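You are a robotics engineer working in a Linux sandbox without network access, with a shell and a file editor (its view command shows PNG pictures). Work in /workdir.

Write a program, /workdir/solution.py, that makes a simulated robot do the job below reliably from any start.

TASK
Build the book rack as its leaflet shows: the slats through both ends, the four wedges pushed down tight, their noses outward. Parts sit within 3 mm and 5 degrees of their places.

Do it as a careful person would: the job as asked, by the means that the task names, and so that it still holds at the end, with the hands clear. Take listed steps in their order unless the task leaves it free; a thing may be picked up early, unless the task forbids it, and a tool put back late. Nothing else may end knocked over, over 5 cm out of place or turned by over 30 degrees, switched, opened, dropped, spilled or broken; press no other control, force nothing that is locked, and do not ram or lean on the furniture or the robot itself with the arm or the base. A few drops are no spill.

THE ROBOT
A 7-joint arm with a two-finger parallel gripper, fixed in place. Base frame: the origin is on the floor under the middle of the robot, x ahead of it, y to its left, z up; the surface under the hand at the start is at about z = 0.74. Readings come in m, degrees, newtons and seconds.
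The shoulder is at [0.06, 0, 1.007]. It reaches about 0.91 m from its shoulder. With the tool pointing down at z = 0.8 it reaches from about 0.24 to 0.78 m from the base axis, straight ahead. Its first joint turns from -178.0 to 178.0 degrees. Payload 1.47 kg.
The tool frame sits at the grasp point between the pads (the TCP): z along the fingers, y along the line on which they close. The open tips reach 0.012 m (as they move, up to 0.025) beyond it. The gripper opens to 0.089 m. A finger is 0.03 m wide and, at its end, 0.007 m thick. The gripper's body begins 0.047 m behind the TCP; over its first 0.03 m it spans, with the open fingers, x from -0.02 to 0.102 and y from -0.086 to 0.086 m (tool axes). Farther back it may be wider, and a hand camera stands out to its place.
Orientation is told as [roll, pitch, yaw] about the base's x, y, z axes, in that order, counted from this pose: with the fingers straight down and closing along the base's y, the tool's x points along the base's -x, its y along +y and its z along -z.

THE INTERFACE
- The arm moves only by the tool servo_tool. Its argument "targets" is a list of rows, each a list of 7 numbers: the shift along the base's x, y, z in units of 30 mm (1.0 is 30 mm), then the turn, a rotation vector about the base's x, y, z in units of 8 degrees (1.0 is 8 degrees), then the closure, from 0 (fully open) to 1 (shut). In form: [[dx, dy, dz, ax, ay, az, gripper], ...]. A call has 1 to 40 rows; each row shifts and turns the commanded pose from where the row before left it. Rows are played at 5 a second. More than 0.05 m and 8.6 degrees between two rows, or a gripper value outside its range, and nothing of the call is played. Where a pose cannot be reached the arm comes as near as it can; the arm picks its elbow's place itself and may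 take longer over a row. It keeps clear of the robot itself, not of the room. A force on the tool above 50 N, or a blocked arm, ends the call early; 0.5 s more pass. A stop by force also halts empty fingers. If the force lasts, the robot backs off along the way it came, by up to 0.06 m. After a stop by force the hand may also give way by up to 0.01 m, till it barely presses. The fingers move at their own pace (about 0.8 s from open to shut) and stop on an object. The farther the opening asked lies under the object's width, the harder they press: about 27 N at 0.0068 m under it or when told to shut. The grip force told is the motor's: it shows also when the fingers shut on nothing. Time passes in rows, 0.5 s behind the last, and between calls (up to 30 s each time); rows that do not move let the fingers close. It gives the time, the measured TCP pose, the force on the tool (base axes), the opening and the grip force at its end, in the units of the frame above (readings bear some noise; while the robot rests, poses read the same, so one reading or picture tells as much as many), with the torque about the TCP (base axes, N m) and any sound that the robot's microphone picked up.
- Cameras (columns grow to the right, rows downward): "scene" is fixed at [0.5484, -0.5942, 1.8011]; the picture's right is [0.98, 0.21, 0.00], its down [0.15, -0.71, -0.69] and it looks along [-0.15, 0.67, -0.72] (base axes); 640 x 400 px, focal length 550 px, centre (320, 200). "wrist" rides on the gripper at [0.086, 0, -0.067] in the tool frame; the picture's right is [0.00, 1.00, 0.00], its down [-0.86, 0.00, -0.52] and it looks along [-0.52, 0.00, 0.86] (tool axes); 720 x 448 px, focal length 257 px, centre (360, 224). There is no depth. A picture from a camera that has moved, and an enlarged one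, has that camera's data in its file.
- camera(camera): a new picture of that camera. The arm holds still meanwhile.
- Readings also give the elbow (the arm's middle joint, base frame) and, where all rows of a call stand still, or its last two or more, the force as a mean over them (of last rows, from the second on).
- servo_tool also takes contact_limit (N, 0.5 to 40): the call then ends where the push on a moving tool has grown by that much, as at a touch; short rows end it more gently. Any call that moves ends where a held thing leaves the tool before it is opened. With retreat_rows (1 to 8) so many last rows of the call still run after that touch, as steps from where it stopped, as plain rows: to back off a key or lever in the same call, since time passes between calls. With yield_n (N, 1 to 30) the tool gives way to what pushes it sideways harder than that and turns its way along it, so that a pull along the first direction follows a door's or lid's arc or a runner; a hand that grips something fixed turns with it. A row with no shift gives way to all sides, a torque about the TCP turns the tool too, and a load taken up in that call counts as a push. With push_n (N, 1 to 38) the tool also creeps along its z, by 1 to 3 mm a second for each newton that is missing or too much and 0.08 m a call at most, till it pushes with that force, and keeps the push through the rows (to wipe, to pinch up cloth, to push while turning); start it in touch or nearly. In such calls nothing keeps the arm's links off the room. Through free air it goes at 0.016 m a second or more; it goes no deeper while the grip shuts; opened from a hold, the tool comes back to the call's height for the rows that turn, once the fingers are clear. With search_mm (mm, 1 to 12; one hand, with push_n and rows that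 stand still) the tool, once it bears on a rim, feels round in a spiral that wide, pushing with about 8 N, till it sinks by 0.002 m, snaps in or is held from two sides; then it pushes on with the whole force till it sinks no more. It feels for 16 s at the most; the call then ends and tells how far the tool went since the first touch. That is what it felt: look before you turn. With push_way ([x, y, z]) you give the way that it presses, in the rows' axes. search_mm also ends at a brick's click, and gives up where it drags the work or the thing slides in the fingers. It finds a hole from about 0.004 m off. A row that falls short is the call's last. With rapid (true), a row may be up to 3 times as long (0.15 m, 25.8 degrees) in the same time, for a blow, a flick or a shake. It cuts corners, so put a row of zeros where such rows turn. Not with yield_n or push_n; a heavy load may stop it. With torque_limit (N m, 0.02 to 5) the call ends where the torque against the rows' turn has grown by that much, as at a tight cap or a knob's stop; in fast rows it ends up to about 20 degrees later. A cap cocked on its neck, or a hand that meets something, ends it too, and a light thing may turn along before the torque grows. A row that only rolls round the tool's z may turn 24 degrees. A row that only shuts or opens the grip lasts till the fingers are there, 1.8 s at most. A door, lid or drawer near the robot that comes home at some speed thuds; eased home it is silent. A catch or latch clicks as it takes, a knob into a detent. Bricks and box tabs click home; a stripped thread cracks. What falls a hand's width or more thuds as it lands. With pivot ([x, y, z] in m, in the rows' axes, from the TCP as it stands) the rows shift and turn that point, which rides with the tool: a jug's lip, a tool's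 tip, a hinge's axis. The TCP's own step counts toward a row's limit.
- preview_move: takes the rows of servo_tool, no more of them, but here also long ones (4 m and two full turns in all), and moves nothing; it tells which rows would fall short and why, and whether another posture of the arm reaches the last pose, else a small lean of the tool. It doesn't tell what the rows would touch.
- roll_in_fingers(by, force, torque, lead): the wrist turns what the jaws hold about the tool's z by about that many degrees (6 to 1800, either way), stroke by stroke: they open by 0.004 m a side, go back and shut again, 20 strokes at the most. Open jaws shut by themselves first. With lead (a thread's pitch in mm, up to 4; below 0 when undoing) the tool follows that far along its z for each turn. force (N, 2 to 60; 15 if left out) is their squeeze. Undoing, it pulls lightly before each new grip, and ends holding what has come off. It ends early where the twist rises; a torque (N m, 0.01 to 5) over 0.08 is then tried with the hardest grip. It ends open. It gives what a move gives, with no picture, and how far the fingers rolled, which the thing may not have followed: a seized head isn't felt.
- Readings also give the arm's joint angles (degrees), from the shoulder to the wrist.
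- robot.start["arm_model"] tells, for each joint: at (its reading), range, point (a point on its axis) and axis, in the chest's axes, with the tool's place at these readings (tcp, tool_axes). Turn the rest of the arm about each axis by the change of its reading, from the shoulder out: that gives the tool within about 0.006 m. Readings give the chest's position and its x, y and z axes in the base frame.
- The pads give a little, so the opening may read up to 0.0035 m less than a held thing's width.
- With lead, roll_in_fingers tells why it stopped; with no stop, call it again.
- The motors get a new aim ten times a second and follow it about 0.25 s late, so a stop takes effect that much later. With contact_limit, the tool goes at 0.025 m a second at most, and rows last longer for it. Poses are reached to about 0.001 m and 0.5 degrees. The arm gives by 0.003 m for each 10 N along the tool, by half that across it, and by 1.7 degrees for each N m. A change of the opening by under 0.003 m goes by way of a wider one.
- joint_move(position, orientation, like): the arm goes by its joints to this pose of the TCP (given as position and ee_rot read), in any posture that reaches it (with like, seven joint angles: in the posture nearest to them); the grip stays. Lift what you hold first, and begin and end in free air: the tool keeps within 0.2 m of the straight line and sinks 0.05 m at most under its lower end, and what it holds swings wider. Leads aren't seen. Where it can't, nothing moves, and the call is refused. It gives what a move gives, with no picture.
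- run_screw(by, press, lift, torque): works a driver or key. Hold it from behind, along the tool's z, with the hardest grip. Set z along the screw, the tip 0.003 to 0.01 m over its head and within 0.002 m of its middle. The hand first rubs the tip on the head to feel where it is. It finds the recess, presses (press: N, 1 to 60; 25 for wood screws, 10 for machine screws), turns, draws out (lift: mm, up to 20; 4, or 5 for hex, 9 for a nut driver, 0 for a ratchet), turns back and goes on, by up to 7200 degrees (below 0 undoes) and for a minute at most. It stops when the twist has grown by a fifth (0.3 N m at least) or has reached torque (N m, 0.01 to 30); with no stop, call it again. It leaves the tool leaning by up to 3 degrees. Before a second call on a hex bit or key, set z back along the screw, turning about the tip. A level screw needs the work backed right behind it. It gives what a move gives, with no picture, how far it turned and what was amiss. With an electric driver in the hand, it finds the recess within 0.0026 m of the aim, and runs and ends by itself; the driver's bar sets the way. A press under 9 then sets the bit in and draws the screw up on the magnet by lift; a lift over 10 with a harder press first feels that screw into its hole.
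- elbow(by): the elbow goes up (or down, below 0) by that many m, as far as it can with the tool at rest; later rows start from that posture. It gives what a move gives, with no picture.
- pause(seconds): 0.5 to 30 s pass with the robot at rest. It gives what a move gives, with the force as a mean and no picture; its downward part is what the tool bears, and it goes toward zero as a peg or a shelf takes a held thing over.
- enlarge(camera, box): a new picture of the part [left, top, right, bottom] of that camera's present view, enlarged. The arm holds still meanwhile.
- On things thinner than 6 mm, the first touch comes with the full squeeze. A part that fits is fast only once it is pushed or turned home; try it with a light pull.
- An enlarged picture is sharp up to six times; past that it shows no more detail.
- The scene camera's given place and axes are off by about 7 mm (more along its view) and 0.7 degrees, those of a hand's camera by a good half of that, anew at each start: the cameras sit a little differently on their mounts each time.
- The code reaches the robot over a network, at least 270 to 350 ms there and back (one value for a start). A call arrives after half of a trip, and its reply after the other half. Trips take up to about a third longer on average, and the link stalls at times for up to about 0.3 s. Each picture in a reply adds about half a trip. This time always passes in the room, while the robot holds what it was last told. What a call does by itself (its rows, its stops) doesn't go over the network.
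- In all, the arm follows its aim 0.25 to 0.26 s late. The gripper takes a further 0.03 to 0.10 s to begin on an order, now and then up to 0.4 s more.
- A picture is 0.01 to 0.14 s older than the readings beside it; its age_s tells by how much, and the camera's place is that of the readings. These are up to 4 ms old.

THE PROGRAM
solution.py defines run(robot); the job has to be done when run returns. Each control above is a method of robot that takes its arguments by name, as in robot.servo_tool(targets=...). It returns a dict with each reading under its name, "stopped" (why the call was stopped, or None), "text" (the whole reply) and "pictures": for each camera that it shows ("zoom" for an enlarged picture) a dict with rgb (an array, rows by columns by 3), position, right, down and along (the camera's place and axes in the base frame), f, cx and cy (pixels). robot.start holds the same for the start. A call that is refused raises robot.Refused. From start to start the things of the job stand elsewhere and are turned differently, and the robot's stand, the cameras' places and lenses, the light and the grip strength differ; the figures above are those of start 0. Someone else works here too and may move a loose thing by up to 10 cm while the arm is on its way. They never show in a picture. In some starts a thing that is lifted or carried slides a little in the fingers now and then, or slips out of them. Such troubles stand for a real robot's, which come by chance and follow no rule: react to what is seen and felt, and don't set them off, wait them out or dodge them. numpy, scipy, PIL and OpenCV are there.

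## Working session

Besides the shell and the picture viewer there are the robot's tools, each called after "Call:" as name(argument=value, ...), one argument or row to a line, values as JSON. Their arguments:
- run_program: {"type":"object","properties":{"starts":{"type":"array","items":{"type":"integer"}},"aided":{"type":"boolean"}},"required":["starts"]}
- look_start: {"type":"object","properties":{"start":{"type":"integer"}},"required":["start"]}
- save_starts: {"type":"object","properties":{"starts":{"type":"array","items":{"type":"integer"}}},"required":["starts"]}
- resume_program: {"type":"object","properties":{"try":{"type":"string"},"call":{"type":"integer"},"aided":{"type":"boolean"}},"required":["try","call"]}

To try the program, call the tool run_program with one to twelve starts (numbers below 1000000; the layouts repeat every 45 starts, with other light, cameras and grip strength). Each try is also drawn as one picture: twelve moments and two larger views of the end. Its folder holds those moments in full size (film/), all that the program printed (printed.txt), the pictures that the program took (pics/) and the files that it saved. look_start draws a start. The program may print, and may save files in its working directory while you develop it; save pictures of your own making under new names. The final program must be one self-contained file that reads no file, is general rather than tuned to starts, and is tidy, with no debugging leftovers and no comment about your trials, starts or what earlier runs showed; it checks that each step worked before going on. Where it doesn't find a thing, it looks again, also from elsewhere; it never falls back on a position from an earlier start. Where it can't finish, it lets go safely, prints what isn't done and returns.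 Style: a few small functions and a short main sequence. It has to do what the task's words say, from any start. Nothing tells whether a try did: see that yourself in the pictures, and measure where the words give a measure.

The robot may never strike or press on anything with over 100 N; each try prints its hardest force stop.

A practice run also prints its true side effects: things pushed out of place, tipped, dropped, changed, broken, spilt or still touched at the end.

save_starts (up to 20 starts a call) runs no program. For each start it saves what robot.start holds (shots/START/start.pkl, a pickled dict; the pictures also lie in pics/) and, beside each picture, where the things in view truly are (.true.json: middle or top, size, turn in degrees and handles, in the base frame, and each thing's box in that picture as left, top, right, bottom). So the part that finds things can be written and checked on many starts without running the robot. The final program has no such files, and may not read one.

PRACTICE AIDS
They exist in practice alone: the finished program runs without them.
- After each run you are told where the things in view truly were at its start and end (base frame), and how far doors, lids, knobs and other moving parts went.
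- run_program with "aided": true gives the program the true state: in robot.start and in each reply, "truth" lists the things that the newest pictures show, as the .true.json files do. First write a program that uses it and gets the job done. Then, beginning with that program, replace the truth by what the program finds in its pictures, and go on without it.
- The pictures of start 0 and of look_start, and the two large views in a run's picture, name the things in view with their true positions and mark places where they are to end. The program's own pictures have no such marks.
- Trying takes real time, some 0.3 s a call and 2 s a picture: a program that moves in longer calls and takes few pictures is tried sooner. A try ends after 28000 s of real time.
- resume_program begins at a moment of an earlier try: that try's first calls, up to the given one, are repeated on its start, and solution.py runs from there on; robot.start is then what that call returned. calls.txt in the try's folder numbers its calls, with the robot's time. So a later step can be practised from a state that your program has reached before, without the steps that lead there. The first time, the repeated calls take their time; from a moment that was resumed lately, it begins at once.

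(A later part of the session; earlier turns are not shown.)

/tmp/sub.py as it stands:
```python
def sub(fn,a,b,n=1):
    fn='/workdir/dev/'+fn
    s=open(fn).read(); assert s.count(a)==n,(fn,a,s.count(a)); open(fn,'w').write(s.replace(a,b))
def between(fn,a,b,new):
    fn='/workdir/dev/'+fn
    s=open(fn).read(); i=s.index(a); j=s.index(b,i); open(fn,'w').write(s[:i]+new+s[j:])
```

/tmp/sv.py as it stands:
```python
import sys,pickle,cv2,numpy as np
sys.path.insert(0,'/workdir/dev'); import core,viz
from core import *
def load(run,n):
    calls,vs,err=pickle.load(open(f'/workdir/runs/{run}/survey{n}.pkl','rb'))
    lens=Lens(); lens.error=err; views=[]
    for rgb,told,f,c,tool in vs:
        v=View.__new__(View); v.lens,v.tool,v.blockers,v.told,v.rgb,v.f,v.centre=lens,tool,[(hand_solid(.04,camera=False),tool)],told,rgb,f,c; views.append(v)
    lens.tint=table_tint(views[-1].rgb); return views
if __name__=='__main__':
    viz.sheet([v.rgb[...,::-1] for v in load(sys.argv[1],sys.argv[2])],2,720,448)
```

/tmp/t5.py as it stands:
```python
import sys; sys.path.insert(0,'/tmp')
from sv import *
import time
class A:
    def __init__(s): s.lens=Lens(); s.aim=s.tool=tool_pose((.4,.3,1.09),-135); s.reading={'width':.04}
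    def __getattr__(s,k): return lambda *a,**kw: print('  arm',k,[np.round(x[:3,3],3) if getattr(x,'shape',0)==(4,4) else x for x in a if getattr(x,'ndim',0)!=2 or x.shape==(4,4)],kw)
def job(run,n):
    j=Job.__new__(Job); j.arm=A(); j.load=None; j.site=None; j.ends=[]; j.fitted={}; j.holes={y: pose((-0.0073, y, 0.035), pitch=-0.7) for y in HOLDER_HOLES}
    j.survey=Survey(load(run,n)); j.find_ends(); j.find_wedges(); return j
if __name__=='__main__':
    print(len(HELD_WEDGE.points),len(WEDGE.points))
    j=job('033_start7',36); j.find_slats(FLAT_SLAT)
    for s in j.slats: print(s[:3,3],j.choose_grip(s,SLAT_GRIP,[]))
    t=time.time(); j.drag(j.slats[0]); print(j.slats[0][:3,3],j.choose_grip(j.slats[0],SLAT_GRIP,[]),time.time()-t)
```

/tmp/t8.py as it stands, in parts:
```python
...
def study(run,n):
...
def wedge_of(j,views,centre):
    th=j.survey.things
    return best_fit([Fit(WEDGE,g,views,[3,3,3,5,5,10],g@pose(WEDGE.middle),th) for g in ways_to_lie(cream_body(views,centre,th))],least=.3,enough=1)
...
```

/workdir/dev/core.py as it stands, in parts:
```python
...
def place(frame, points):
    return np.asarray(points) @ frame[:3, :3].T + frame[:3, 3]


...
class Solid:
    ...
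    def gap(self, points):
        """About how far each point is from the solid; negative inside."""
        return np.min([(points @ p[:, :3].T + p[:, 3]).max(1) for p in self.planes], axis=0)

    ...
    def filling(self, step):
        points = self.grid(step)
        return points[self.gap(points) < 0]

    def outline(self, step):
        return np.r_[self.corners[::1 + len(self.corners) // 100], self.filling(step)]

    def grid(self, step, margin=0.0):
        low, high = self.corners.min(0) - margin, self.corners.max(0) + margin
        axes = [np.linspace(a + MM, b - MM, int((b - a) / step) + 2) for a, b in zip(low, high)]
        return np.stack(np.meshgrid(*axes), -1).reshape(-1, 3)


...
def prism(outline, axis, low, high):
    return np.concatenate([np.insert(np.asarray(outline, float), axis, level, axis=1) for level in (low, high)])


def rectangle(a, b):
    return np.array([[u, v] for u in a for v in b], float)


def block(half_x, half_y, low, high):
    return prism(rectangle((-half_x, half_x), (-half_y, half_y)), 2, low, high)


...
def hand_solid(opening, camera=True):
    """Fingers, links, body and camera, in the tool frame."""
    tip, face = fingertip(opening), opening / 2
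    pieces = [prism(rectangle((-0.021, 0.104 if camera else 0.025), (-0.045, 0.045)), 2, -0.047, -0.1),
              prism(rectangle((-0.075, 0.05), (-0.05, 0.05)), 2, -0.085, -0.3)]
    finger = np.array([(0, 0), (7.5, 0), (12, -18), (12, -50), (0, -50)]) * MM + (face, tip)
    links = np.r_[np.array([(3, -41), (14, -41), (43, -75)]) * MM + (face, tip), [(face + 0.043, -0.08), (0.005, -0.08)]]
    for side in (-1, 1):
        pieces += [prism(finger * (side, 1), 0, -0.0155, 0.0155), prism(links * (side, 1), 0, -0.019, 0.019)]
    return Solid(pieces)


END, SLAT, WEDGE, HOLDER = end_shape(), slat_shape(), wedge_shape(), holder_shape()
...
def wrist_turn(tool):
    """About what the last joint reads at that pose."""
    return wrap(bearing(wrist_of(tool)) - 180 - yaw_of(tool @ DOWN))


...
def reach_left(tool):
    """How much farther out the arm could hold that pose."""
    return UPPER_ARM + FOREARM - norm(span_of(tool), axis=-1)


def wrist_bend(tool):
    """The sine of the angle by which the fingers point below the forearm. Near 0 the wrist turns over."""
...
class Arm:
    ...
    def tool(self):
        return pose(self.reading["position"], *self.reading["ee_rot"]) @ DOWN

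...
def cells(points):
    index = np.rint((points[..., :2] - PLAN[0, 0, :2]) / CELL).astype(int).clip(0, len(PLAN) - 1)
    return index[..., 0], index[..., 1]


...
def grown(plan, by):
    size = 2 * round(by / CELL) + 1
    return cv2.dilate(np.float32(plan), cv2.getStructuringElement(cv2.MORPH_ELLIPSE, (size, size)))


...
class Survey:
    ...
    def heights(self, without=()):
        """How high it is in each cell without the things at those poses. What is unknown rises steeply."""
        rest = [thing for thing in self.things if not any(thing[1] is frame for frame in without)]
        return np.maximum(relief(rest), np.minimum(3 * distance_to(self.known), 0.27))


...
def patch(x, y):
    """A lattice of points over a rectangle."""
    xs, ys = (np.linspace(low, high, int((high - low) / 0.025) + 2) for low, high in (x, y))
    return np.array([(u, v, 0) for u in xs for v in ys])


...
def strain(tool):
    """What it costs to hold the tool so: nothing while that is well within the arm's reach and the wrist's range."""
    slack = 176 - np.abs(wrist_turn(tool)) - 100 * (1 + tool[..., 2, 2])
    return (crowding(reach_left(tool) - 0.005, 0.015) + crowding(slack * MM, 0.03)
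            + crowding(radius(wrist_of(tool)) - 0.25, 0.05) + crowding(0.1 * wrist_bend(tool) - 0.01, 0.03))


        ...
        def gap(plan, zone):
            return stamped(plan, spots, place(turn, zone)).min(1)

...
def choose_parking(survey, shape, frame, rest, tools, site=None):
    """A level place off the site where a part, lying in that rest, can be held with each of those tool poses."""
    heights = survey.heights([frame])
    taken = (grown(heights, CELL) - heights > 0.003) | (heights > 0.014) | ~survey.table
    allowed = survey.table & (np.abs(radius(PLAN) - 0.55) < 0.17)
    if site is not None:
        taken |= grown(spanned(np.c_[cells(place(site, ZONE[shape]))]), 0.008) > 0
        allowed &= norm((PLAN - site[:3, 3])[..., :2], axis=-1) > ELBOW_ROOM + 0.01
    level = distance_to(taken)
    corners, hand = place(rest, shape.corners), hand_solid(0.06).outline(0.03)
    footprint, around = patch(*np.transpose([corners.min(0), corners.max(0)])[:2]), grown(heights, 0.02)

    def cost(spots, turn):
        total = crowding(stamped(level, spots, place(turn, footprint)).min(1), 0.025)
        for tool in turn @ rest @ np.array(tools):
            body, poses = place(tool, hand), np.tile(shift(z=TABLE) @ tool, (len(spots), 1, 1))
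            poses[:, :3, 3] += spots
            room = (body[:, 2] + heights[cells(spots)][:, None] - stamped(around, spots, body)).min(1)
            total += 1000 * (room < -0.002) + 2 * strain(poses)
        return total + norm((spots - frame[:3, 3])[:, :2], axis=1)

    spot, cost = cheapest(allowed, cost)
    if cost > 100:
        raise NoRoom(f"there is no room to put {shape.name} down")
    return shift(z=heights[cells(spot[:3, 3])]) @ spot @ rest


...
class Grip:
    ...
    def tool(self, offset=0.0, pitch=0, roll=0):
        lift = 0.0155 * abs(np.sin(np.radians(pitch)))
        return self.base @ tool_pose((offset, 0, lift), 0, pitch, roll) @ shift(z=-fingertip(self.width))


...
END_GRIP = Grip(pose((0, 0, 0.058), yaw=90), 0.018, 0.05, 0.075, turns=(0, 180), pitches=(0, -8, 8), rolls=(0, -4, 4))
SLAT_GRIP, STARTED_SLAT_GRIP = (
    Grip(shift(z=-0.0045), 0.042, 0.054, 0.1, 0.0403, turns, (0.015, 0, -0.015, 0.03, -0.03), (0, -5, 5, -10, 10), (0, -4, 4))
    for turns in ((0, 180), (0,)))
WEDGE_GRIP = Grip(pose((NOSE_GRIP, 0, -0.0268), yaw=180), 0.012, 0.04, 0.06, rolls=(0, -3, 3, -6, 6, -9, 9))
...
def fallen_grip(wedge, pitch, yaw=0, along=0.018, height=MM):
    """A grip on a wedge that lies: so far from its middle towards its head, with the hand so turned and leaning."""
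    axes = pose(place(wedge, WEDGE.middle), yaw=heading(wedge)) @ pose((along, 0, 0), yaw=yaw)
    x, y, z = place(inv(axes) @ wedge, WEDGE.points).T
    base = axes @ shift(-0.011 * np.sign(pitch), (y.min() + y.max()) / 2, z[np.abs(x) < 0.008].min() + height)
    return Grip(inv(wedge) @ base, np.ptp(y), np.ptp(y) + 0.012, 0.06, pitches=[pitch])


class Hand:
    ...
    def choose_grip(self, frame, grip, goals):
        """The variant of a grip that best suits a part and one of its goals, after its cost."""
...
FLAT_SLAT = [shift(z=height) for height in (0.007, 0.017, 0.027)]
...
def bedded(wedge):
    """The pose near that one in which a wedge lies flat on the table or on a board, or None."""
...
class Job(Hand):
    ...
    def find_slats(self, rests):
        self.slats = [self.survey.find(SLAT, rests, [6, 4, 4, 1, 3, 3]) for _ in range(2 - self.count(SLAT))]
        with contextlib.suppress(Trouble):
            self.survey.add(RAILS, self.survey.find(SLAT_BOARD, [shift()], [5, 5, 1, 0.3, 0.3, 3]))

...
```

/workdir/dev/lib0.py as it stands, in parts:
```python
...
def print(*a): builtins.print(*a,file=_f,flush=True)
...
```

```bash
cd /workdir/runs; f(){ grep -v "route\|^   ends\|straighten\|let_go\|cream" | cut -c1-170; }; echo == 98; awk '/DROP/{n++} n==1' 045_start98/log.txt | f | awk '/retrieve_wedge/{g=1} /look_around/{g=0} g' | grep -v "study_wedge\|carry" | sed 's/wedge 0/0/g' | head -75
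```

```text
== 98
 > retrieve_wedge c192
   fit 46 the wedges' holder 0.48 off [-0.6 -0.1 0.3 -0. 0. 0.1] pose [656. 173.4 778.6 0. -0.2 -44.4]
  > find_fallen_wedge c194
   studied 0.50 0.25 0.40 0.37 0.54 0.35 0.67 0.41 [581.5 442.8 741.2 -41. -89.2 -53.9]
  > park_wedge [581.6 442.7 740. -94.9 -90. 0. ] c203
   > pick a wedge [581.6 442.7 740. -94.9 -90. 0. ] c203
   held: width 0.012 grip 27.7 [ -9.1 -0. 26.8 180. 90. 0. ]
   > put [622.1 417.6 740. 103. -90. 0. ] c211
   fit 47 a 0.75 off [ 0.6 -0.2 0.4 0.1 0.7 -0. ] pose [622.4 416.2 757.6 46.7 -89.6 56.1]
   c216 t463 servo 4 {'cont': 3} at [619.8 427.2 767.1] [-0.1, 0.7, -77.1] F [0.4, -0.4, 0.5]  w 0.012 stopped in row 4: TOUCH 
   studied 0.44 0.41 0.39 0.28 0.59 0.41 0.73 0.39 [621.6 418.2 741.2 10.6 -89.7 92.3]
  > pick a wedge [621.6 418.2 740. 102.9 -90. 0. ] c226
   held: width 0.0117 grip 27.7 [-22.6 -0. 19.1 180. 45. 0. ]
  > stow [594.1 118.5 813.6 0. 0. -44.4] c234
   fit 48 a 0.83 off [ 0.1 -0.1 0.2 0.1 0.1 -0. ] pose [593.6 117.6 859.5 0. -0.3 -44.4]
   > feed [594.1 118.5 846.6 0. 0. -44.4] c238
   c244 t530 servo 6 {'cont': 3} at [614.7 98.6 840.3] [0.1, -44.7, 135.5] F [-0.2, -0.2, 0.0]  w 0.0117 stopped in row 4: TOUCH 
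   c245 t531 servo 5 {'push': 2} at [614.5 97.3 837. ] [-0.3, -44.7, 135.7] F [1.9, 1.8, 0.8]  w 0.0117  
   c246 t533 servo 3 {'cont': 3} at [614.7 97.1 829.6] [-0.2, -44.6, 135.6] F [1.9, 0.2, 0.9]  w 0.0117  
   c247 t535 servo 4 {'cont': 3} at [614.4 96.9 821.4] [-0.2, -44.8, 135.7] F [1.9, 1.9, 0.7]  w 0.0117  
 > insert_0 -1 c249
  > pick a wedge [593.4 119.2 813.6 0. 0. -44.4] c249
   fit 49 a 0.67 off [-1.7 -1.6 0.2 0.1 0. -0. ] pose [591.1 119.1 813.8 0.1 0. -44.4]
   held: width 0.0122 grip 28.3 [-23. 0. -2. 180. 0. -0.]
   c259 t559 servo 40 {} at [553.2 317. 861.6] [0.1, 0.2, -143.7] F [0.2, 1.6, 0.4]  w 0.0001 stopped in row 25: the held thing left the tool 
PRINT the first wedge: it slipped out of the fingers
 > retrieve_wedge c278
   fit 54 the wedges' holder 0.44 off [-1.3 -0.6 0.2 -0. 0. 0.1] pose [654.4 171.8 777.9 0.1 -0.3 -44.6]
  > find_fallen_wedge c280
   studied 0.31 0.27 0.26 0.27 0.45 0.44 0.35 0.72 [626.5 350.5 755.4 -91. 0.2 -28.9]
  > park_wedge [626.5 350.5 754.9 -90. 0. -28.9] c289
   > pick a wedge [626.5 350.5 754.9 -90. 0. -28.9] c289
   held: width 0.0246 grip 27.5 [ 9.1 -12.3 20.9 90. 0. 90. ]
   > put [616.4 331.7 753.2 -90. 0. 39. ] c298
   fit 55 a 0.09 off [-0.1 -0.1 -0.1 -0.1 -0. 0. ] pose [618.2 331. 768.8 -90.2 -0. 39.2]
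   fit 56 a 0.75 off [ 0.2 5.6 1.7 6. -0.1 -0. ] pose [617.4 332.6 763. -84.1 -0.1 39.2]
   c305 t671 servo 4 {'cont': 3} at [630.4 333.3 780.9] [0.3, -6.3, -50.9] F [-0.6, 0.3, 0.5]  w 0.0246 stopped in row 4: TOUCH 
   studied 0.42 0.50 0.36 0.71 0.32 0.24 0.28 0.24 [616.3 330.3 755.8 -90.8 1.5 39.8]
  > park_wedge [616.3 330.3 754.9 -90. 0. 39.8] c315
   > pick a wedge [616.3 330.3 754.9 -90. 0. 39.8] c315
   held: width 0.0249 grip 28.3 [ -9.1 12.3 20.9 90. -0. -90. ]
   > put [616.4 331.7 753.2 -90. 0. 39. ] c322
   fit 57 a 0.63 off [-0.1 0.4 0.4 0.7 -0.1 0.1] pose [616.4 331.5 769.7 -89.5 -0.2 39.3]
   c327 t728 servo 4 {'cont': 3} at [632.5 331.6 776.6] [-0.6, 0.6, 128.7] F [-0.2, 0.1, -0.3]  w 0.0249 stopped in row 4: TOUCH 
   studied 0.39 0.50 0.35 0.72 0.38 0.26 0.29 0.24 [617.3 330.8 755.7 -90.5 1.6 39.2]
  > park_wedge [617.3 330.8 754.9 -90. 0. 39.3] c337
   > pick a wedge [617.3 330.8 754.9 -90. 0. 39.3] c337
   held: width 0.0247 grip 28.3 [ -9.1 12.3 20.9 90. -0. -90. ]
   > put [616.4 331.7 753.2 -90. 0. 39. ] c344
   fit 58 a 0.62 off [-0.1 -0.3 0.5 0.4 -0.4 0. ] pose [614.9 331.3 769. -89.7 0.3 39.8]
   c349 t778 servo 4 {'cont': 3} at [630.6 332.2 775.8] [0.1, 0.5, 129.1] F [-0.3, -0.1, 1.4]  w 0.0247 stopped in row 4: TOUCH 
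   studied 0.39 0.51 0.36 0.72 0.31 0.25 0.29 0.24 [615.6 331.1 755.8 -90.6 1.4 40. ]
  > park_wedge [615.6 331.1 754.9 -90. 0. 40. ] c359
   > pick a wedge [615.6 331.1 754.9 -90. 0. 40. ] c359
   held: width 0.0252 grip 27.9 [ -9.1 12.3 20.9 90. -0. -90. ]
   > put [616.4 331.7 753.2 -90. 0. 39. ] c366
   fit 59 a 0.60 off [ 0.1 0.5 -0.3 0.6 -0.8 -0.1] pose [617.5 331.2 769.8 -89.4 0.2 39.5]
   c372 t828 servo 4 {'cont': 3} at [631.4 332.7 776.5] [0.2, 0.5, 127.9] F [0.0, -0.1, 1.1]  w 0.0252 stopped in row 4: TOUCH 
   studied 0.40 0.50 0.36 0.71 0.32 0.23 0.29 0.24 [616.2 331.4 756. -90.7 1.7 39.1]
PRINT the first wedge: a wedge does not come to lie flat
 > retrieve_wedge c401
   fit 64 the wedges' holder 0.51 off [-0.4 -0.4 0.2 -0. 0. 0.1] pose [654.7 171.9 778.8 0. -0.3 -44.6]
  > find_fallen_wedge c405
   studied 0.48 0.51 0.36 0.73 0.29 0.27 0.28 0.22 [616.3 331.4 755.8 -90.4 1.1 39.1]
  > park_wedge [616.3 331.4 754.9 -90. 0. 39.1] c412
   > pick a wedge [616.3 331.4 754.9 -90. 0. 39.1] c412
   held: width 0.0247 grip 28.6 [ -9.1 12.3 20.9 90. -0. -90. ]
   > put [617.8 322.9 754. -90. 0. 50. ] c419
   fit 65 a 0.62 off [-0.2 -0.1 0.9 0.5 -0.1 0.1] pose [617.4 323.6 771.7 -89.7 0. 50. ]
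   c424 t954 servo 4 {'cont': 3} at [632.5 326.4 775.7] [-0.2, 0.6, 139.9] F [0.2, -0.2, 1.3]  w 0.0247 stopped in row 4: TOUCH 
   studied 0.38 0.49 0.32 0.70 0.28 0.26 0.23 0.21 [617.8 322.8 755.8 -90.3 1.3 50.2]
  > pick a wedge [617.8 322.8 754.9 -90. 0. 50.2] c434
   held: width 0.0248 grip 27.9 [-18.4 12.3 15. 135. 0. -90. ]
  > stow [592.7 109. 813.8 0. 0. 45.4] c441
   fit 66 a 0.84 off [-0.1 -0.1 0.3 0.1 -0.1 0. ] pose [593.7 109.3 859.6 0.2 -0. 45.7]
```

```bash
cd /workdir/runs; f(){ grep -v "route\|^   ends\|straighten\|let_go\|cream" | cut -c1-170; }; echo == 98; awk '/stow \[592.7/{g=1} g' 045_start98/log.txt | f | grep -v "study_wedge\|carry" | sed 's/wedge 0/0/g' | head -40;  echo == 100; awk '/DROP/{n++} n>=1' 045_start100/log.txt | f | awk '/retrieve_wedge/{g=1} /look_around/{g=0} g' | grep -v "study_wedge\|carry\|pick a\|fit.* 0\.[012]" | sed 's/wedge 0/0/g;s/studied.*\[/studied [/' | cut -c1-150 | head -90
```

```text
== 98
  > stow [592.7 109. 813.8 0. 0. 45.4] c441
   fit 66 a 0.84 off [-0.1 -0.1 0.3 0.1 -0.1 0. ] pose [593.7 109.3 859.6 0.2 -0. 45.7]
   > feed [592.7 109. 846.8 0. 0. 45.4] c445
   c446 t1007 servo 6 {'cont': 3} at [618. 99.9 840.5] [0.2, -45.1, 135.5] F [-0.7, 0.6, 0.2]  w 0.0248 stopped in row 4: TOUCH 
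   c447 t1009 servo 6 {'push': 2} at [616.4 101.4 838.3] [-0.1, -45.1, 135.7] F [1.4, 0.3, 1.2]  w 0.0248  
   c448 t1010 servo 4 {'cont': 3} at [616.6 101.4 829.7] [0.1, -45.1, 135.6] F [0.9, 0.9, -0.7]  w 0.0248  
   c449 t1012 servo 4 {'cont': 3} at [616.4 101.8 821.7] [0.2, -44.8, 135.4] F [1.7, 1.7, 1.4]  w 0.0248  
 > insert_0 -1 c451
  > pick a wedge [592. 108.3 821.8 0. 0. 45.4] c451
   fit 67 a 0.61 off [-1.8 1.4 0.3 0. -0. -0.4] pose [589.7 108. 822.1 0. -0. 45. ]
   held: width 0.012 grip 27.9 [-23. 0. -2. 180. 0. -0.]
   c462 t1039 servo 39 {} at [477.7 341.1 874.1] [0.2, 0.4, -57.1] F [-0.6, 3.5, 1.4]  w 0.0 stopped in row 22: the held thing left the tool 
PRINT the first wedge: it slipped out of the fingers
> look_around 4 c464
   survey end 0.56 end 0.66 holder 0.59 board 0.66 | t1066
> fit_0 -1 c477
   fit 68 an end 0.75 off [-0.2 -0.2 -0.1 -0. -0. -0.2] pose [298.2 370.9 740.6 -0. -0. 16.8]
   fit 69 a 0.24 off [-0.1 -0.2 -0.2 0.1 0. 0.1] pose [ 299.1 337. 825.3 0.1 0. -163.1]
   fit 70 a 0.16 off [-0.2 -0.2 1.1 0.2 -0. -0.2] pose [ 299.3 337. 836.5 0.2 -0. -163.4]
   fit 71 a 0.13 off [-0.2 0.1 0.9 0. -0. 0. ] pose [ 299.3 336.7 846.4 0.1 -0. -163.2]
 > retrieve_wedge c481
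   fit 72 the wedges' holder 0.50 off [-0.4 -0.2 0.2 -0. 0. 0.1] pose [654.6 172.1 778.7 0. -0.3 -44.7]
  > find_fallen_wedge c485
   studied 0.26 0.19 0.31 0.28 0.43 0.73 0.40 0.50 [644. 324.3 755.4 89.7 -1. 115.5]
  > park_wedge [644. 324.3 754.9 90. 0. 115.5] c492
   > pick a wedge [644. 324.3 754.9 90. 0. 115.5] c492
   held: width 0.0247 grip 27.9 [ 9.1 12.3 20.9 -90. 0. -90. ]
   > put [ 643.8 344.1 754. 90.  0. -154. ] c499
   fit 73 a 0.69 off [ 0.2 -0.4 -0.7 0.2 0.1 0. ] pose [ 644.4 344.7 769.4 90.3 -0.3 -153.9]
   c506 t1148 servo 4 {'cont': 3} at [637.1 330.4 776.1] [-0.2, -0.2, -64.0] F [0.4, 0.9, 0.3]  w 0.0247 stopped in row 4: TOUCH 
   studied 0.42 0.73 0.36 0.53 0.35 0.25 0.27 0.28 [ 644.6 343.5 755.7 90.3 -1. -154.3]
  > pick a wedge [ 644.6 343.5 754.9 90.  0. -154.3] c516
   held: width 0.0248 grip 27.6 [ -18.4 -12.3 15. -135. -0. 90. ]
  > stow [ 600.6 117.6 813.7 0.  0. -134.7] c522
   fit 74 a 0.53 off [ 0.2 0.2 2.2 -0.7 -0.1 0. ] pose [ 599.9 117.2 861.3 -0.1 -0.3 -134.7]
   > feed [ 600.6 117.6 846.7 0.  0. -134.7] c526
   c529 t1208 servo 6 {'cont': 3} at [608.5 93. 841.8] [0.0, -43.9, 135.3] F [-0.6, -0.1, -0.5]  w 0.0248 stopped in row 3: TOUCH 
   c530 t1210 servo 5 {'push': 2} at [610.1 91.4 841.2] [0.0, -44.2, 135.3] F [-0.5, 0.0, 3.9]  w 0.0248  
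   c531 t1212 servo 6 {'cont': 3} at [610.4 91.2 841.1] [0.0, -43.9, 135.3] F [0.0, -0.3, 0.2]  w 0.0248 stopped in row 3: TOUCH 
   c532 t1215 servo 11 {'push': 2} at [607.1 94.7 840.9] [-0.1, -44.0, 135.3] F [1.7, 0.1, 0.9]  w 0.0248  
== 100
 > retrieve_wedge c314
  > find_fallen_wedge c316
   studied [556.5 373.7 746.8 89.9 -0.1 77.8]
  > park_wedge [556.5 373.7 745.9 90. 0. 77.8] c325
   held: width 0.0252 grip 27.9 [ -9.1 -12.3 20.9 -90. 0. 90. ]
   > put [ 647.9 403.4 754.8 90.  0. -128. ] c334
   c340 t729 servo 4 {'cont': 3} at [648.5 388.3 776.7] [-0.1, -0.1, 142.5] F [-0.8, 0.1, -0.5]  w 0.0252 stopped in row 4: TOUCH 
   studied [ 648.6 404. 756.3 89.6 -0.7 -127.9]
  > park_wedge [ 648.6 404. 754.9 90.  0. -127.9] c350
   held: width 0.0249 grip 28.0 [ 9.1 12.3 20.9 -90. -0. -90. ]
   > put [ 647.9 403.4 754.8 90.  0. -128. ] c357
   fit 72 a 0.56 off [-0.1 0.5 -0.3 0.3 -0.1 0. ] pose [ 648.1 403. 772.6 90.2 -0. -128.1]
   c362 t776 servo 4 {'cont': 3} at [647.1 388. 776. ] [-0.1, 0.1, -38.1] F [-0.4, -1.3, 0.9]  w 0.0249 stopped in row 4: TOUCH 
   studied [ 647.6 403.5 755.9 89.5 -0.8 -128.5]
  > park_wedge [ 647.6 403.5 754.9 90.  0. -128.5] c373
   held: width 0.025 grip 28.0 [ -9.1 -12.3 20.9 -90. -0. 90. ]
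   > put [ 647.9 403.4 754.8 90.  0. -128. ] c381
   c387 t836 servo 4 {'cont': 3} at [647.4 388.6 776.5] [0.1, 0.2, 142.3] F [0.1, 0.4, 0.5]  w 0.025 stopped in row 4: TOUCH 
   studied [ 647.8 403.9 756.1 89.6 -0.7 -127.9]
  > park_wedge [ 647.8 403.9 754.9 90.  0. -127.9] c397
   held: width 0.025 grip 27.9 [ -9.1 -12.3 20.9 -90. 0. 90. ]
   > put [ 647.9 403.4 754.8 90.  0. -128. ] c405
   c411 t889 servo 4 {'cont': 3} at [647.3 388. 776. ] [-0.6, -0.1, 142.5] F [0.9, 0.1, 1.5]  w 0.025 stopped in row 4: TOUCH 
   studied [ 648. 403.7 755.9 89.8 -1.2 -127.6]
PRINT the first wedge: a wedge does not come to lie flat
 > retrieve_wedge c440
  > find_fallen_wedge c442
   studied [ 647.9 403.7 756.5 89.5 -0.1 -127.5]
  > park_wedge [ 647.9 403.7 754.9 90.  0. -127.5] c451
   held: width 0.0251 grip 28.4 [ -9.1 -12.3 20.9 -90. -0. 90. ]
   > put [ 635.8 377.6 755.3 90.  0. -137. ] c459
   c466 t1026 servo 4 {'cont': 3} at [633. 362.7 776.6] [0.0, 0.2, 133.0] F [-0.1, -0.7, 0.1]  w 0.0251 stopped in row 4: TOUCH 
   studied [ 636.3 377.7 756.2 89.6 -0.4 -136.7]
  > park_wedge [ 636.3 377.7 754.9 90.  0. -136.7] c476
   held: width 0.0249 grip 27.9 [ -9.1 -12.3 20.9 -90. -0. 90. ]
   > put [ 634.9 381.1 755.3 90.  0. -135. ] c483
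   c488 t1079 servo 4 {'cont': 3} at [633.4 367.8 775.6] [-0.1, -0.3, 135.6] F [-0.6, 0.7, -0.2]  w 0.0249 stopped in row 4: TOUCH 
   studied [ 635.8 383.1 756.1 89.7 -0. -134.7]
  > park_wedge [ 635.8 383.1 754.9 90.  0. -134.7] c498
   held: width 0.0248 grip 28.4 [ -9.1 -12.3 20.9 -90. -0. 90. ]
   > put [ 635.8 377.6 755.3 90.  0. -137. ] c504
   c510 t1130 servo 4 {'cont': 3} at [632.6 361.1 775.3] [-0.4, -0.4, 133.3] F [-0.5, 0.3, -0.4]  w 0.0248 stopped in row 4: TOUCH 
   studied [ 635.7 376.7 756.1 89.7 -0.3 -137.3]
  > park_wedge [ 635.7 376.7 754.9 90.  0. -137.3] c520
   held: width 0.0248 grip 27.7 [ -9.1 -12.3 20.9 -90. -0. 90. ]
   > put [ 634.9 381.1 755.3 90.  0. -135. ] c527
   c533 t1182 servo 4 {'cont': 3} at [632.3 367.8 775.1] [0.0, -0.1, 135.2] F [-0.1, -0.6, 0.0]  w 0.0248 stopped in row 4: TOUCH 
   studied [ 634.6 381.9 756.4 89.7 -0.4 -134.9]
PRINT the first wedge: a wedge does not come to lie flat
 > retrieve_wedge c562
  > find_fallen_wedge c564
   studied [ 634.7 382.1 756.4 89.6 0.3 -134.9]
  > park_wedge [ 634.7 382.1 754.9 90.  0. -134.9] c573
   held: width 0.0249 grip 28.3 [ -9.1 -12.3 20.9 -90. -0. 90. ]
   > put [ 645.6 372.4 755.1 90.  0. -132. ] c581
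   c586 t1320 servo 4 {'cont': 3} at [641.1 361.6 777.5] [-0.1, 13.3, 138.4] F [-0.3, -0.1, 0.3]  w 0.0249 stopped in row 3: TOUCH 
   studied [ 647. 373.1 756.1 89.6 0.2 -131.7]
   held: width 0.0246 grip 27.7 [ -18.4 -12.3 15. -135.  0. 90. ]
  > stow [ 620.5 184.2 814.7 0.  0. -137.5] c602
   > feed [ 620.5 184.2 847.7 0.  0. -137.5] c606
   c608 t1374 servo 6 {'cont': 3} at [626.2 159.3 844.1] [0.0, -46.9, 132.6] F [-0.8, 0.1, -0.1]  w 0.0246 stopped in row 4: TOUCH 
   c609 t1376 servo 5 {'push': 2} at [625.5 159.6 843.9] [-0.1, -46.9, 132.6] F [0.0, -1.5, 3.0]  w 0.0246  
   c610 t1377 servo 5 {'cont': 3} at [624.2 159.9 843.8] [-0.1, -47.0, 132.6] F [0.2, 0.7, 0.8]  w 0.0246 stopped in row 3: TOUCH 
   c611 t1380 servo 9 {'push': 2} at [625.9 158. 844. ] [0.0, -47.0, 132.6] F [0.6, -0.2, 0.7]  w 0.0246  
   c612 t1382 servo 5 {'cont': 3} at [625.8 158.2 844. ] [0.0, -47.0, 132.6] F [-0.2, 0.0, -0.1]  w 0.0246 stopped in row 3: TOUCH 
   c613 t1384 servo 9 {'push': 2} at [623.2 160.4 844. ] [-0.1, -46.9, 132.6] F [1.1, -1.9, 3.0]  w 0.0246  
   c614 t1386 servo 5 {'cont': 3} at [623.1 160.4 844. ] [0.0, -47.0, 132.6] F [-0.1, -0.6, 2.0]  w 0.0246 stopped in row 3: TOUCH 
   c615 t1389 servo 14 {'push': 2} at [627.7 156.7 839.9] [-0.1, -46.9, 132.6] F [-0.6, 0.7, -0.9]  w 0.0246  
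   c616 t1391 servo 3 {'cont': 3} at [627.4 156.6 833.3] [-0.1, -46.9, 132.6] F [-0.2, -0.6, -0.7]  w 0.0246  
   c617 t1393 servo 4 {'cont': 3} at [628.1 156.6 825.7] [-0.1, -47.0, 132.6] F [0.4, 0.8, 0.9]  w 0.0246 stopped in row 4: TOUCH 
 > insert_0 -1 c619
   held: width 0.012 grip 27.8 [-23. 0. -2. 180. 0. -0.]
  > feed [ 303.9 383.1 860.4 0.1 0.1 -169.8] c635
   c639 t1441 servo 6 {'cont': 3} at [282.9 377.7 842.3] [-0.1, -0.2, 9.9] F [0.2, 0.9, 0.4]  w 0.012  
   c640 t1443 servo 6 {'cont': 4} at [285.3 378.1 828.6] [-0.1, -0.2, 9.9] F [-1.1, 0.4, -0.4]  w 0.012  
 > press [ 306. 381.9 832.4 -0.1 0.1 -170. ] [ 305.4 383.5 826.1 0.1 0.1 -169.8] c642
   c645 t1453 servo 14 {'push': 1} at [282.1 377.2 854.9] [0.1, 0.2, 9.9] F [0.0, 0.9, -0.7] [0.08, 0.07, 0.11] w 0.0002  
   c646 t1456 servo 14 {'push': 1} at [281.9 377.4 851.5] [0.1, 0.2, 9.9] F [0.5, -0.3, 1.3] [-0.01, 0.11, 0.57] w 0.0002  
   c647 t1460 servo 14 {'push': 1.3} at [281.8 377.4 850.2] [0.1, 0.2, 9.9] F [1.2, 0.6, 2.0] [-0.04, -0.1, 1.22] w 0.0002  
 > retrieve_wedge c694
  > find_fallen_wedge c698
   studied [373.1 420.5 796.3 -92.2 0.6 63.3]
  > park_wedge [373.1 420.5 796.3 -92.2 0.6 63.3] c721
   held: width 0.0247 grip 27.7 [ -9. 12.3 20.8 87.8 -0.6 -90. ]
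   > put [343.7 554.8 746.2 -92.2 0.6 75. ] c727
   c733 t1696 servo 4 {'cont': 3} at [355.4 565.8 768.5] [-0.3, 0.6, 164.9] F [0.8, 0.9, 0.9]  w 0.0247 stopped in row 4: TOUCH 
   studied [343.5 556.2 747.6 -89.8 1. 75.4]
   held: width 0.0249 grip 27.9 [-18.4 12.3 15. 135. 0. -90. ]
  > stow [610.4 175.4 814.7 0. 0. 42.2] c751
   c753 t1743 servo 33 {} at [499.9 489.9 864. ] [0.3, 8.0, 162.7] F [3.0, -2.1, -0.5]  w 0.0 stopped in row 14: the held thing left the tool 
```

```bash
cat /tmp/t6.py | head -40; cat /tmp/t8.py | head -30; cat /tmp/t10.py; ls /workdir/runs/045_start98/*.pkl | grep -v held | xargs -n1 basename | tr '\n' ' '; echo;  ls /workdir/runs/045_start100/*.pkl | grep -v held| xargs -n1 basename | tr '\n' ' '
```

```text
import sys; sys.path.insert(0,'/tmp')
from t5 import *
def job2(run,n,st):
    s=pickle.load(open(f'/workdir/runs/{run}/state{st}.pkl','rb'))
    j=Job.__new__(Job); j.arm=A(); j.load=None; j.site,j.ends,j.holes=s['site'],s['ends'],s['holes']; j.fitted={(SLAT if k[0] else WEDGE,*k[1:]):v for k,v in s['fitted'].items()}
    j.survey=Survey(load(run,n)); j.find_ends(); j.find_wedges(); j.find_slats(FLAT_SLAT+PROPPED_SLAT); return j
if __name__=='__main__':
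  for run,n,st in (('036_start9',205,192),('036_start9',248,235),('036_start14',380,367)):
    j=job2(run,n,st); t=time.time()
    rests = [shift(z=TABLE + ground) @ rest for ground in (0, 0.009,0.039,0.051) for rest in FALLEN_WEDGE]
    for g in j.survey.guesses(WEDGE,rests,360): print(run,place(g,WEDGE.middle).round(3),yaw_of(g@pose(pitch=-90)).round(),g[2,:3].round(1))
    print(time.time()-t)
import sys; sys.path.insert(0,'/tmp')
from t6 import *
import glob,re
def study(run,n):
    ns=lambda p:sorted(int(re.findall(r'(\d+)\.pkl',f)[0]) for f in glob.glob(f'/workdir/runs/{run}/{p}*.pkl'))
    sv=max(k for k in ns('survey') if k<n); st=max(k for k in ns('state') if k<sv)
    j=job2(run,sv,st)
    vs,err,tint,centre,things=pickle.load(open(f'/workdir/runs/{run}/study{n}.pkl','rb'))
    lens=Lens(tint); lens.error=err; views=[]
    for rgb,told,f,c,tool in vs:
        v=View.__new__(View); v.lens,v.tool,v.blockers,v.told,v.rgb,v.f,v.centre=lens,tool,[(hand_solid(.04,camera=False),tool)],told,rgb,f,c; views.append(v)
    return j,views,centre
def wedge_of(j,views,centre):
    th=j.survey.things
    return best_fit([Fit(WEDGE,g,views,[3,3,3,5,5,10],g@pose(WEDGE.middle),th) for g in ways_to_lie(cream_body(views,centre,th))],least=.3,enough=1)
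CASES=[('040_start90',522),('040_start91',392),('040_start92',258),('040_start93',282),('040_start96',568),('040_start98',229),('040_start100',260),('040_start101',198)]
if __name__=='__main__':
  ims=[]
  for run,n in CASES:
    j,views,c=study(run,n); f=wedge_of(j,views,c); w=j.survey.add(WEDGE,f.pose)
    out=[]
    for g in (fallen_grip(w,45),fallen_grip(w,0),fallen_grip(w,0,180)):
        t=w@g.tool(pitch=g.variants[0][2]); h=j.survey.heights([w])
        out.append((round(j.choose_grip(w,g,[])[0]),round(float(strain(t))),round(1e3*float(clearance(h,place(t,hand_solid(g.opening).outline(.012)))))))
    print(run,out)
    v=j.survey.views; best=min(v,key=lambda v:norm(v.project(w[:3,3])-(360,200))); p=best.project(w[:3,3]).astype(int)
    im=np.pad(best.rgb,((100,100),(100,100),(0,0)))[p[1]+30:p[1]+170,p[0]:p[0]+200,::-1]; ims.append(cv2.resize(im,None,fx=2,fy=2))
  viz.sheet(ims,4,400,280)
import sys; sys.path.insert(0,'/tmp')
from t8 import *
for g,q in (((350,500,918,-30,0),(62.5,-11.9)),((375,296,922,-136.7,25),(19.5,-3)),((400,300,1090,-135,22),(54.9,12))):
    t=tool_pose(np.array(g[:3])*MM,*g[3:]); print(wrist_bend(t),np.sin(np.radians(q[0]))*np.cos(np.radians(q[1])),reach_left(t))
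cases=CASES+[('040_start93',199),('040_start95',250),('040_start97',246),('040_start94',205)]
for run,n in cases:
    j,views,c=study(run,n); f=wedge_of(j,views,c); w=j.survey.add(WEDGE,f.pose); flat=bedded(w)
    if flat is not None: w[:]=flat
    t=time.time(); cost,g=j.lifting_grip(w); t1=time.time()-t
    rest = pose(yaw=-heading(w)) @ w; rest[:3, 3] -= [*place(rest, WEDGE.middle)[:2], place(rest, WEDGE.corners)[:, 2].min()]
    try: goal=choose_parking(j.survey,WEDGE,w,rest,[g.tool(pitch=g.pitches[0]),fallen_grip(w,45,height=.003).tool(pitch=45)],j.rack); s='%s %.0f'%(place(goal,WEDGE.middle).round(3),heading(goal))
    except NoRoom as e: s=str(e)
    print(run,'%.2f'%f.score,place(w,WEDGE.middle).round(3),flat is not None,'lean %.0f'%j.choose_grip(w,fallen_grip(w,45),[])[0],'lift %.1f w %.0f p %d'%(cost,g.width*1e3,g.pitches[0]),s,'%.1f %.1f s'%(t1,time.time()-t))
state0.pkl state145.pkl state175.pkl state23.pkl state261.pkl state384.pkl state464.pkl state53.pkl state97.pkl study203.pkl study226.pkl study289.pkl study315.pkl study337.pkl study359.pkl study382.pkl study412.pkl study434.pkl study492.pkl study516.pkl survey110.pkl survey13.pkl survey158.pkl survey188.pkl survey274.pkl survey36.pkl survey397.pkl survey477.pkl survey66.pkl 
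state0.pkl state126.pkl state158.pkl state184.pkl state23.pkl state231.pkl state268.pkl state297.pkl state42.pkl state423.pkl state545.pkl state648.pkl state677.pkl state73.pkl state755.pkl state820.pkl state867.pkl study325.pkl study350.pkl study373.pkl study397.pkl study421.pkl study451.pkl study476.pkl study498.pkl study520.pkl study543.pkl study573.pkl study596.pkl study705.pkl study712.pkl study721.pkl study743.pkl study783.pkl study809.pkl study848.pkl study895.pkl survey13.pkl survey139.pkl survey171.pkl survey197.pkl survey244.pkl survey281.pkl survey310.pkl survey36.pkl survey436.pkl survey55.pkl survey558.pkl survey661.pkl survey690.pkl survey768.pkl survey833.pkl survey86.pkl survey880.pkl 
```

```bash
cat > /tmp/t11.py <<'E'
import sys; sys.path.insert(0,'/tmp')
from t8 import *
for run,n in (('045_start98',315),('045_start100',350),('045_start100',476)):
    j,views,c=study(run,n); f=wedge_of(j,views,c); w=j.survey.add(WEDGE,f.pose); w[:]=bedded(w)
    g=fallen_grip(w,45); t=w@g.tool(pitch=45); h=j.survey.heights([w]); pts=place(t,hand_solid(g.opening).outline(.012))
    cl=pts[:,2]-TABLE-h[cells(pts)]; k=cl.argmin()
    print(run,n,j.choose_grip(w,g,[])[0],'strain',strain(t),reach_left(t),wrist_turn(t),wrist_bend(t),'clear',cl[k],pts[k],place(inv(t),pts[k]),h[cells(pts[k])])
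E
cd /tmp; python3 t11.py
```

```text
045_start98 315 211.5 strain 0.0 0.06781368760681927 96.07751379325794 0.5795464678449551 clear 0.0006277047117977386 [0.51644706 0.39116155 0.78556824] [-0.075  0.05  -0.085] 0.044940533736281485
045_start100 350 211.5 strain 0.0 0.0527163273571829 86.17931196076569 0.5139765832132469 clear -0.001554859199404568 [0.5229888  0.42278617 0.78556824] [-0.075  0.05  -0.085] 0.0471230976474839
045_start100 476 211.5 strain 0.0 0.054599737438838614 94.40090980249795 0.5830635278046896 clear -0.0016919374641536367 [0.51496817 0.41548353 0.78556824] [-0.075  0.05  -0.085] 0.04726017591223297
```

```bash
cd /workdir/runs; ls 045_start91/film | head -20; rm -f /tmp/m.png; python3 -c "
import cv2,glob,numpy as np
fs=sorted(glob.glob('045_start91/film/*'))[:12]
print(cv2.imread(fs[0]).shape)
ims=[cv2.resize(cv2.imread(f),(480,300)) for f in fs]
cv2.imwrite('/tmp/m.png',np.vstack([np.hstack(ims[i:i+3]) for i in range(0,12,3)]))"
```

```text
00_0s.png
01_38s.png
02_66s.png
03_108s.png
04_138s.png
05_173s.png
06_217s.png
07_273s.png
08_340s.png
09_488s.png
10_608s.png
11_732s.png
(400, 640, 3)
```

View /tmp/m.png

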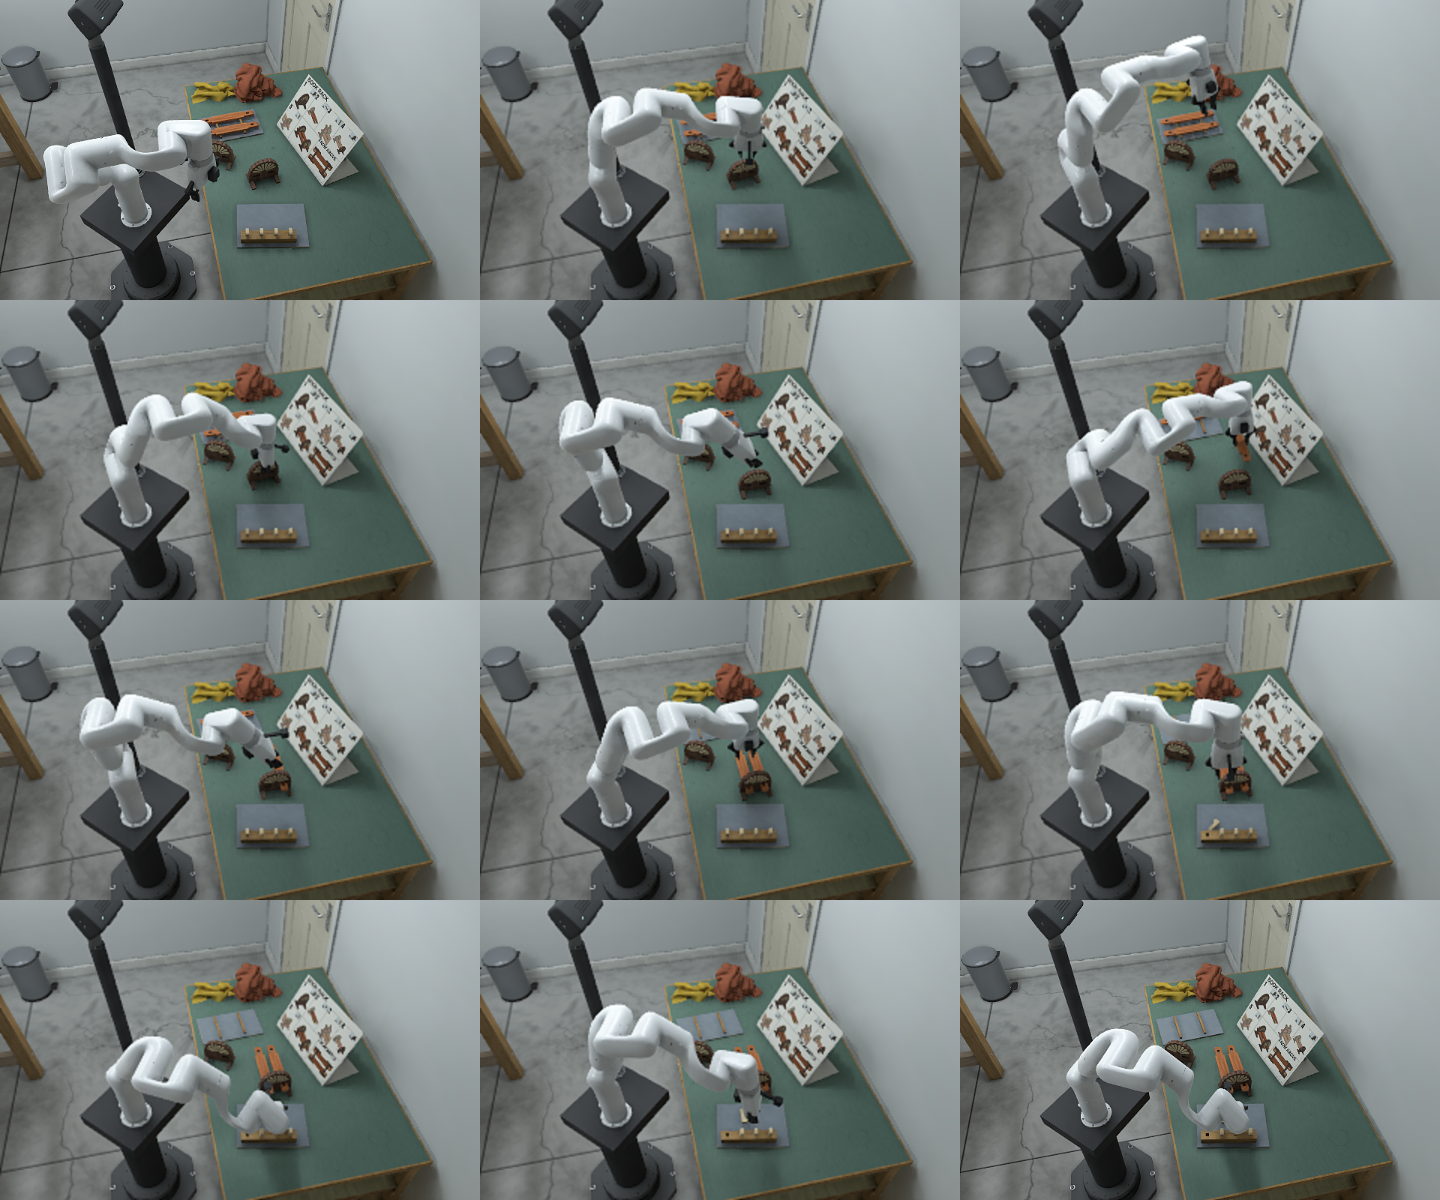

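```bash
cd /workdir/dev; cat sub.py; cat /tmp/t5.py | head -20; grep -n "outline(\|filling(" p*.py
```

```text
def sub(fn,a,b,n=1):
    fn='/workdir/dev/'+fn
    s=open(fn).read(); assert s.count(a)==n,(fn,a,s.count(a)); open(fn,'w').write(s.replace(a,b))
def between(fn,a,b,new):
    fn='/workdir/dev/'+fn
    s=open(fn).read(); i=s.index(a); j=s.index(b,i); open(fn,'w').write(s[:i]+new+s[j:])
import sys; sys.path.insert(0,'/tmp')
from sv import *
import time
class A:
    def __init__(s): s.lens=Lens(); s.aim=s.tool=tool_pose((.4,.3,1.09),-135); s.reading={'width':.04}
    def __getattr__(s,k): return lambda *a,**kw: print('  arm',k,[np.round(x[:3,3],3) if getattr(x,'shape',0)==(4,4) else x for x in a if getattr(x,'ndim',0)!=2 or x.shape==(4,4)],kw)
def job(run,n):
    j=Job.__new__(Job); j.arm=A(); j.load=None; j.site=None; j.ends=[]; j.fitted={}; j.holes={y: pose((-0.0073, y, 0.035), pitch=-0.7) for y in HOLDER_HOLES}
    j.survey=Survey(load(run,n)); j.find_ends(); j.find_wedges(); return j
if __name__=='__main__':
    print(len(HELD_WEDGE.points),len(WEDGE.points))
    j=job('033_start7',36); j.find_slats(FLAT_SLAT)
    for s in j.slats: print(s[:3,3],j.choose_grip(s,SLAT_GRIP,[]))
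    t=time.time(); j.drag(j.slats[0]); print(j.slats[0][:3,3],j.choose_grip(j.slats[0],SLAT_GRIP,[]),time.time()-t)
p1_shapes.py:108:    def filling(self, step):
p1_shapes.py:112:    def outline(self, step):
p1_shapes.py:113:        return np.r_[self.corners[::1 + len(self.corners) // 100], self.filling(step)]
p1_shapes.py:138:        cloud = self.filling(0.003)
p5_plan.py:90:    corners, hand = place(rest, shape.corners), hand_solid(0.06).outline(0.03)
p6_hand.py:94:        body, heights = hand_solid(self.arm.reading["width"]).outline(0.025), self.survey.heights()
p6_hand.py:96:            body = np.r_[body, place(self.held, self.load.outline(0.012))]
p6_hand.py:115:        hand, heights = hand_solid(opening).outline(0.012), self.survey.heights([frame])
```

```bash
cd /workdir/dev; cp core.py /tmp/core_old.py; python3 - <<'E'
from sub import *
between('p1_shapes.py','    def filling(self, step):','    def grid(self, step','''    def outline(self, step):
        """Corners, and points on the faces about that far apart."""
        grid, skin = self.grid(step, step / 2), [self.corners[::1 + len(self.corners) // 100]]
        for p in self.planes:
            near = grid[np.abs((grid @ p[:, :3].T + p[:, 3]).max(1)) < step / 2]
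            for _ in range(3):
                gaps = near @ p[:, :3].T + p[:, 3]
                near -= gaps.max(1)[:, None] * p[gaps.argmax(1), :3]
            skin.append(near)
        return np.concatenate(skin)

''')
sub('p1_shapes.py','''        cloud = self.filling(0.003)
        self.cloud = cloud[cloud[:, 2] > lowest]
''','''        grid = self.grid(0.003)
        self.cloud = grid[(self.gap(grid) < 0) & (grid[:, 2] > lowest)]
''')
sub('p1_shapes.py','''              prism(rectangle((-0.075, 0.05), (-0.05, 0.05)), 2, -0.085, -0.3)]''','''              np.r_[block(0.04, 0.05, -0.075, -0.1), block(0.075, 0.06, -0.22, -0.3)]]''')
sub('p5_plan.py','''    footprint, around = patch(*np.transpose([corners.min(0), corners.max(0)])[:2]), grown(heights, 0.02)
''','''    footprint = patch(*np.transpose([corners.min(0), corners.max(0)])[:2])
    around = grown(heights + 0.008 * (heights > 0.014), 0.02)
''')
E
python3 build.py; cat > /tmp/t12.py <<'E'
import sys; sys.path.insert(0,'/tmp')
from t6 import *
import glob,re,core,importlib.util
sp=importlib.util.spec_from_file_location('old','/tmp/core_old.py'); old=importlib.util.module_from_spec(sp); sp.loader.exec_module(old)
print([len(hand_solid(.05).outline(s)) for s in (.012,.025,.03)],[len(old.hand_solid(.05).outline(s)) for s in (.012,.025,.03)],len(END.outline(.012)),len(old.END.outline(.012)),len(WEDGE.outline(.012)))
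new=core.hand_solid
from multiprocessing import Pool
def f(run):
    ns=sorted(int(re.findall(r'(\d+)\.pkl',f)[0]) for f in glob.glob(f'/workdir/runs/{run}/survey*.pkl'))
    j=job(run,ns[1]); j.find_slats(FLAT_SLAT); out=[]
    for fr,g in [(s,SLAT_GRIP) for s in j.slats]+[(e,END_GRIP) for e in j.ends]+[(w,WEDGE_GRIP) for w in j.wedges]:
        r=[]
        for h in (old.hand_solid,new):
            core.hand_solid=h; r.append(j.choose_grip(fr,g,[]))
        out.append('%.0f'%r[0][0] if abs(r[0][0]-r[1][0])<.5 else '%.0f>%.0f'%(r[0][0],r[1][0]))
    return run+' '+' '.join(out)
runs=['045_start%d'%s for s in range(90,102)]+['039_start%d'%s for s in range(57,65)]
runs=[r for r in runs if glob.glob(f'/workdir/runs/{r}/survey*.pkl')]
for r in Pool(4).map(f,runs): print(r)
E
cd /tmp; nproc; time python3 t12.py
```

```text
2
[1872, 558, 394] [2402, 398, 252] 613 239 170
045_start90 0 0 0 0 1 1 1 1
045_start91 0 0 0 0 1 1 1 1
045_start92 4 4 0 0 1 1 1 1
045_start93 0 0 0 0 1 1 1 4
045_start94 0 0 0 0 1 1 1 1
045_start95 0 0 0 0 1 1 1 4
045_start96 0 2 0 0 1 1 1 1
045_start97 204 204 0 0 1 1 1 1
045_start98 0 0 0 0 1 1 1 1
045_start99 0 0 0 0 1 1 1 1
045_start100 0 0 0 0 1 1 1 6
045_start101 0 0 0 0 1 1 1 1
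039_start59 0 1 0 0 1 1 1 1
039_start60 1 0 0 0 1 1 1 1
039_start61 0 0 0 0 1 1 1 1
039_start62 0 0 0 0 1 1 1 1
039_start63 0 0 0 0 1 1 1 1
039_start64 0 0 0 0 1 1 1 1
real	1m51.467s
user	3m29.136s
sys	0m4.847s
```

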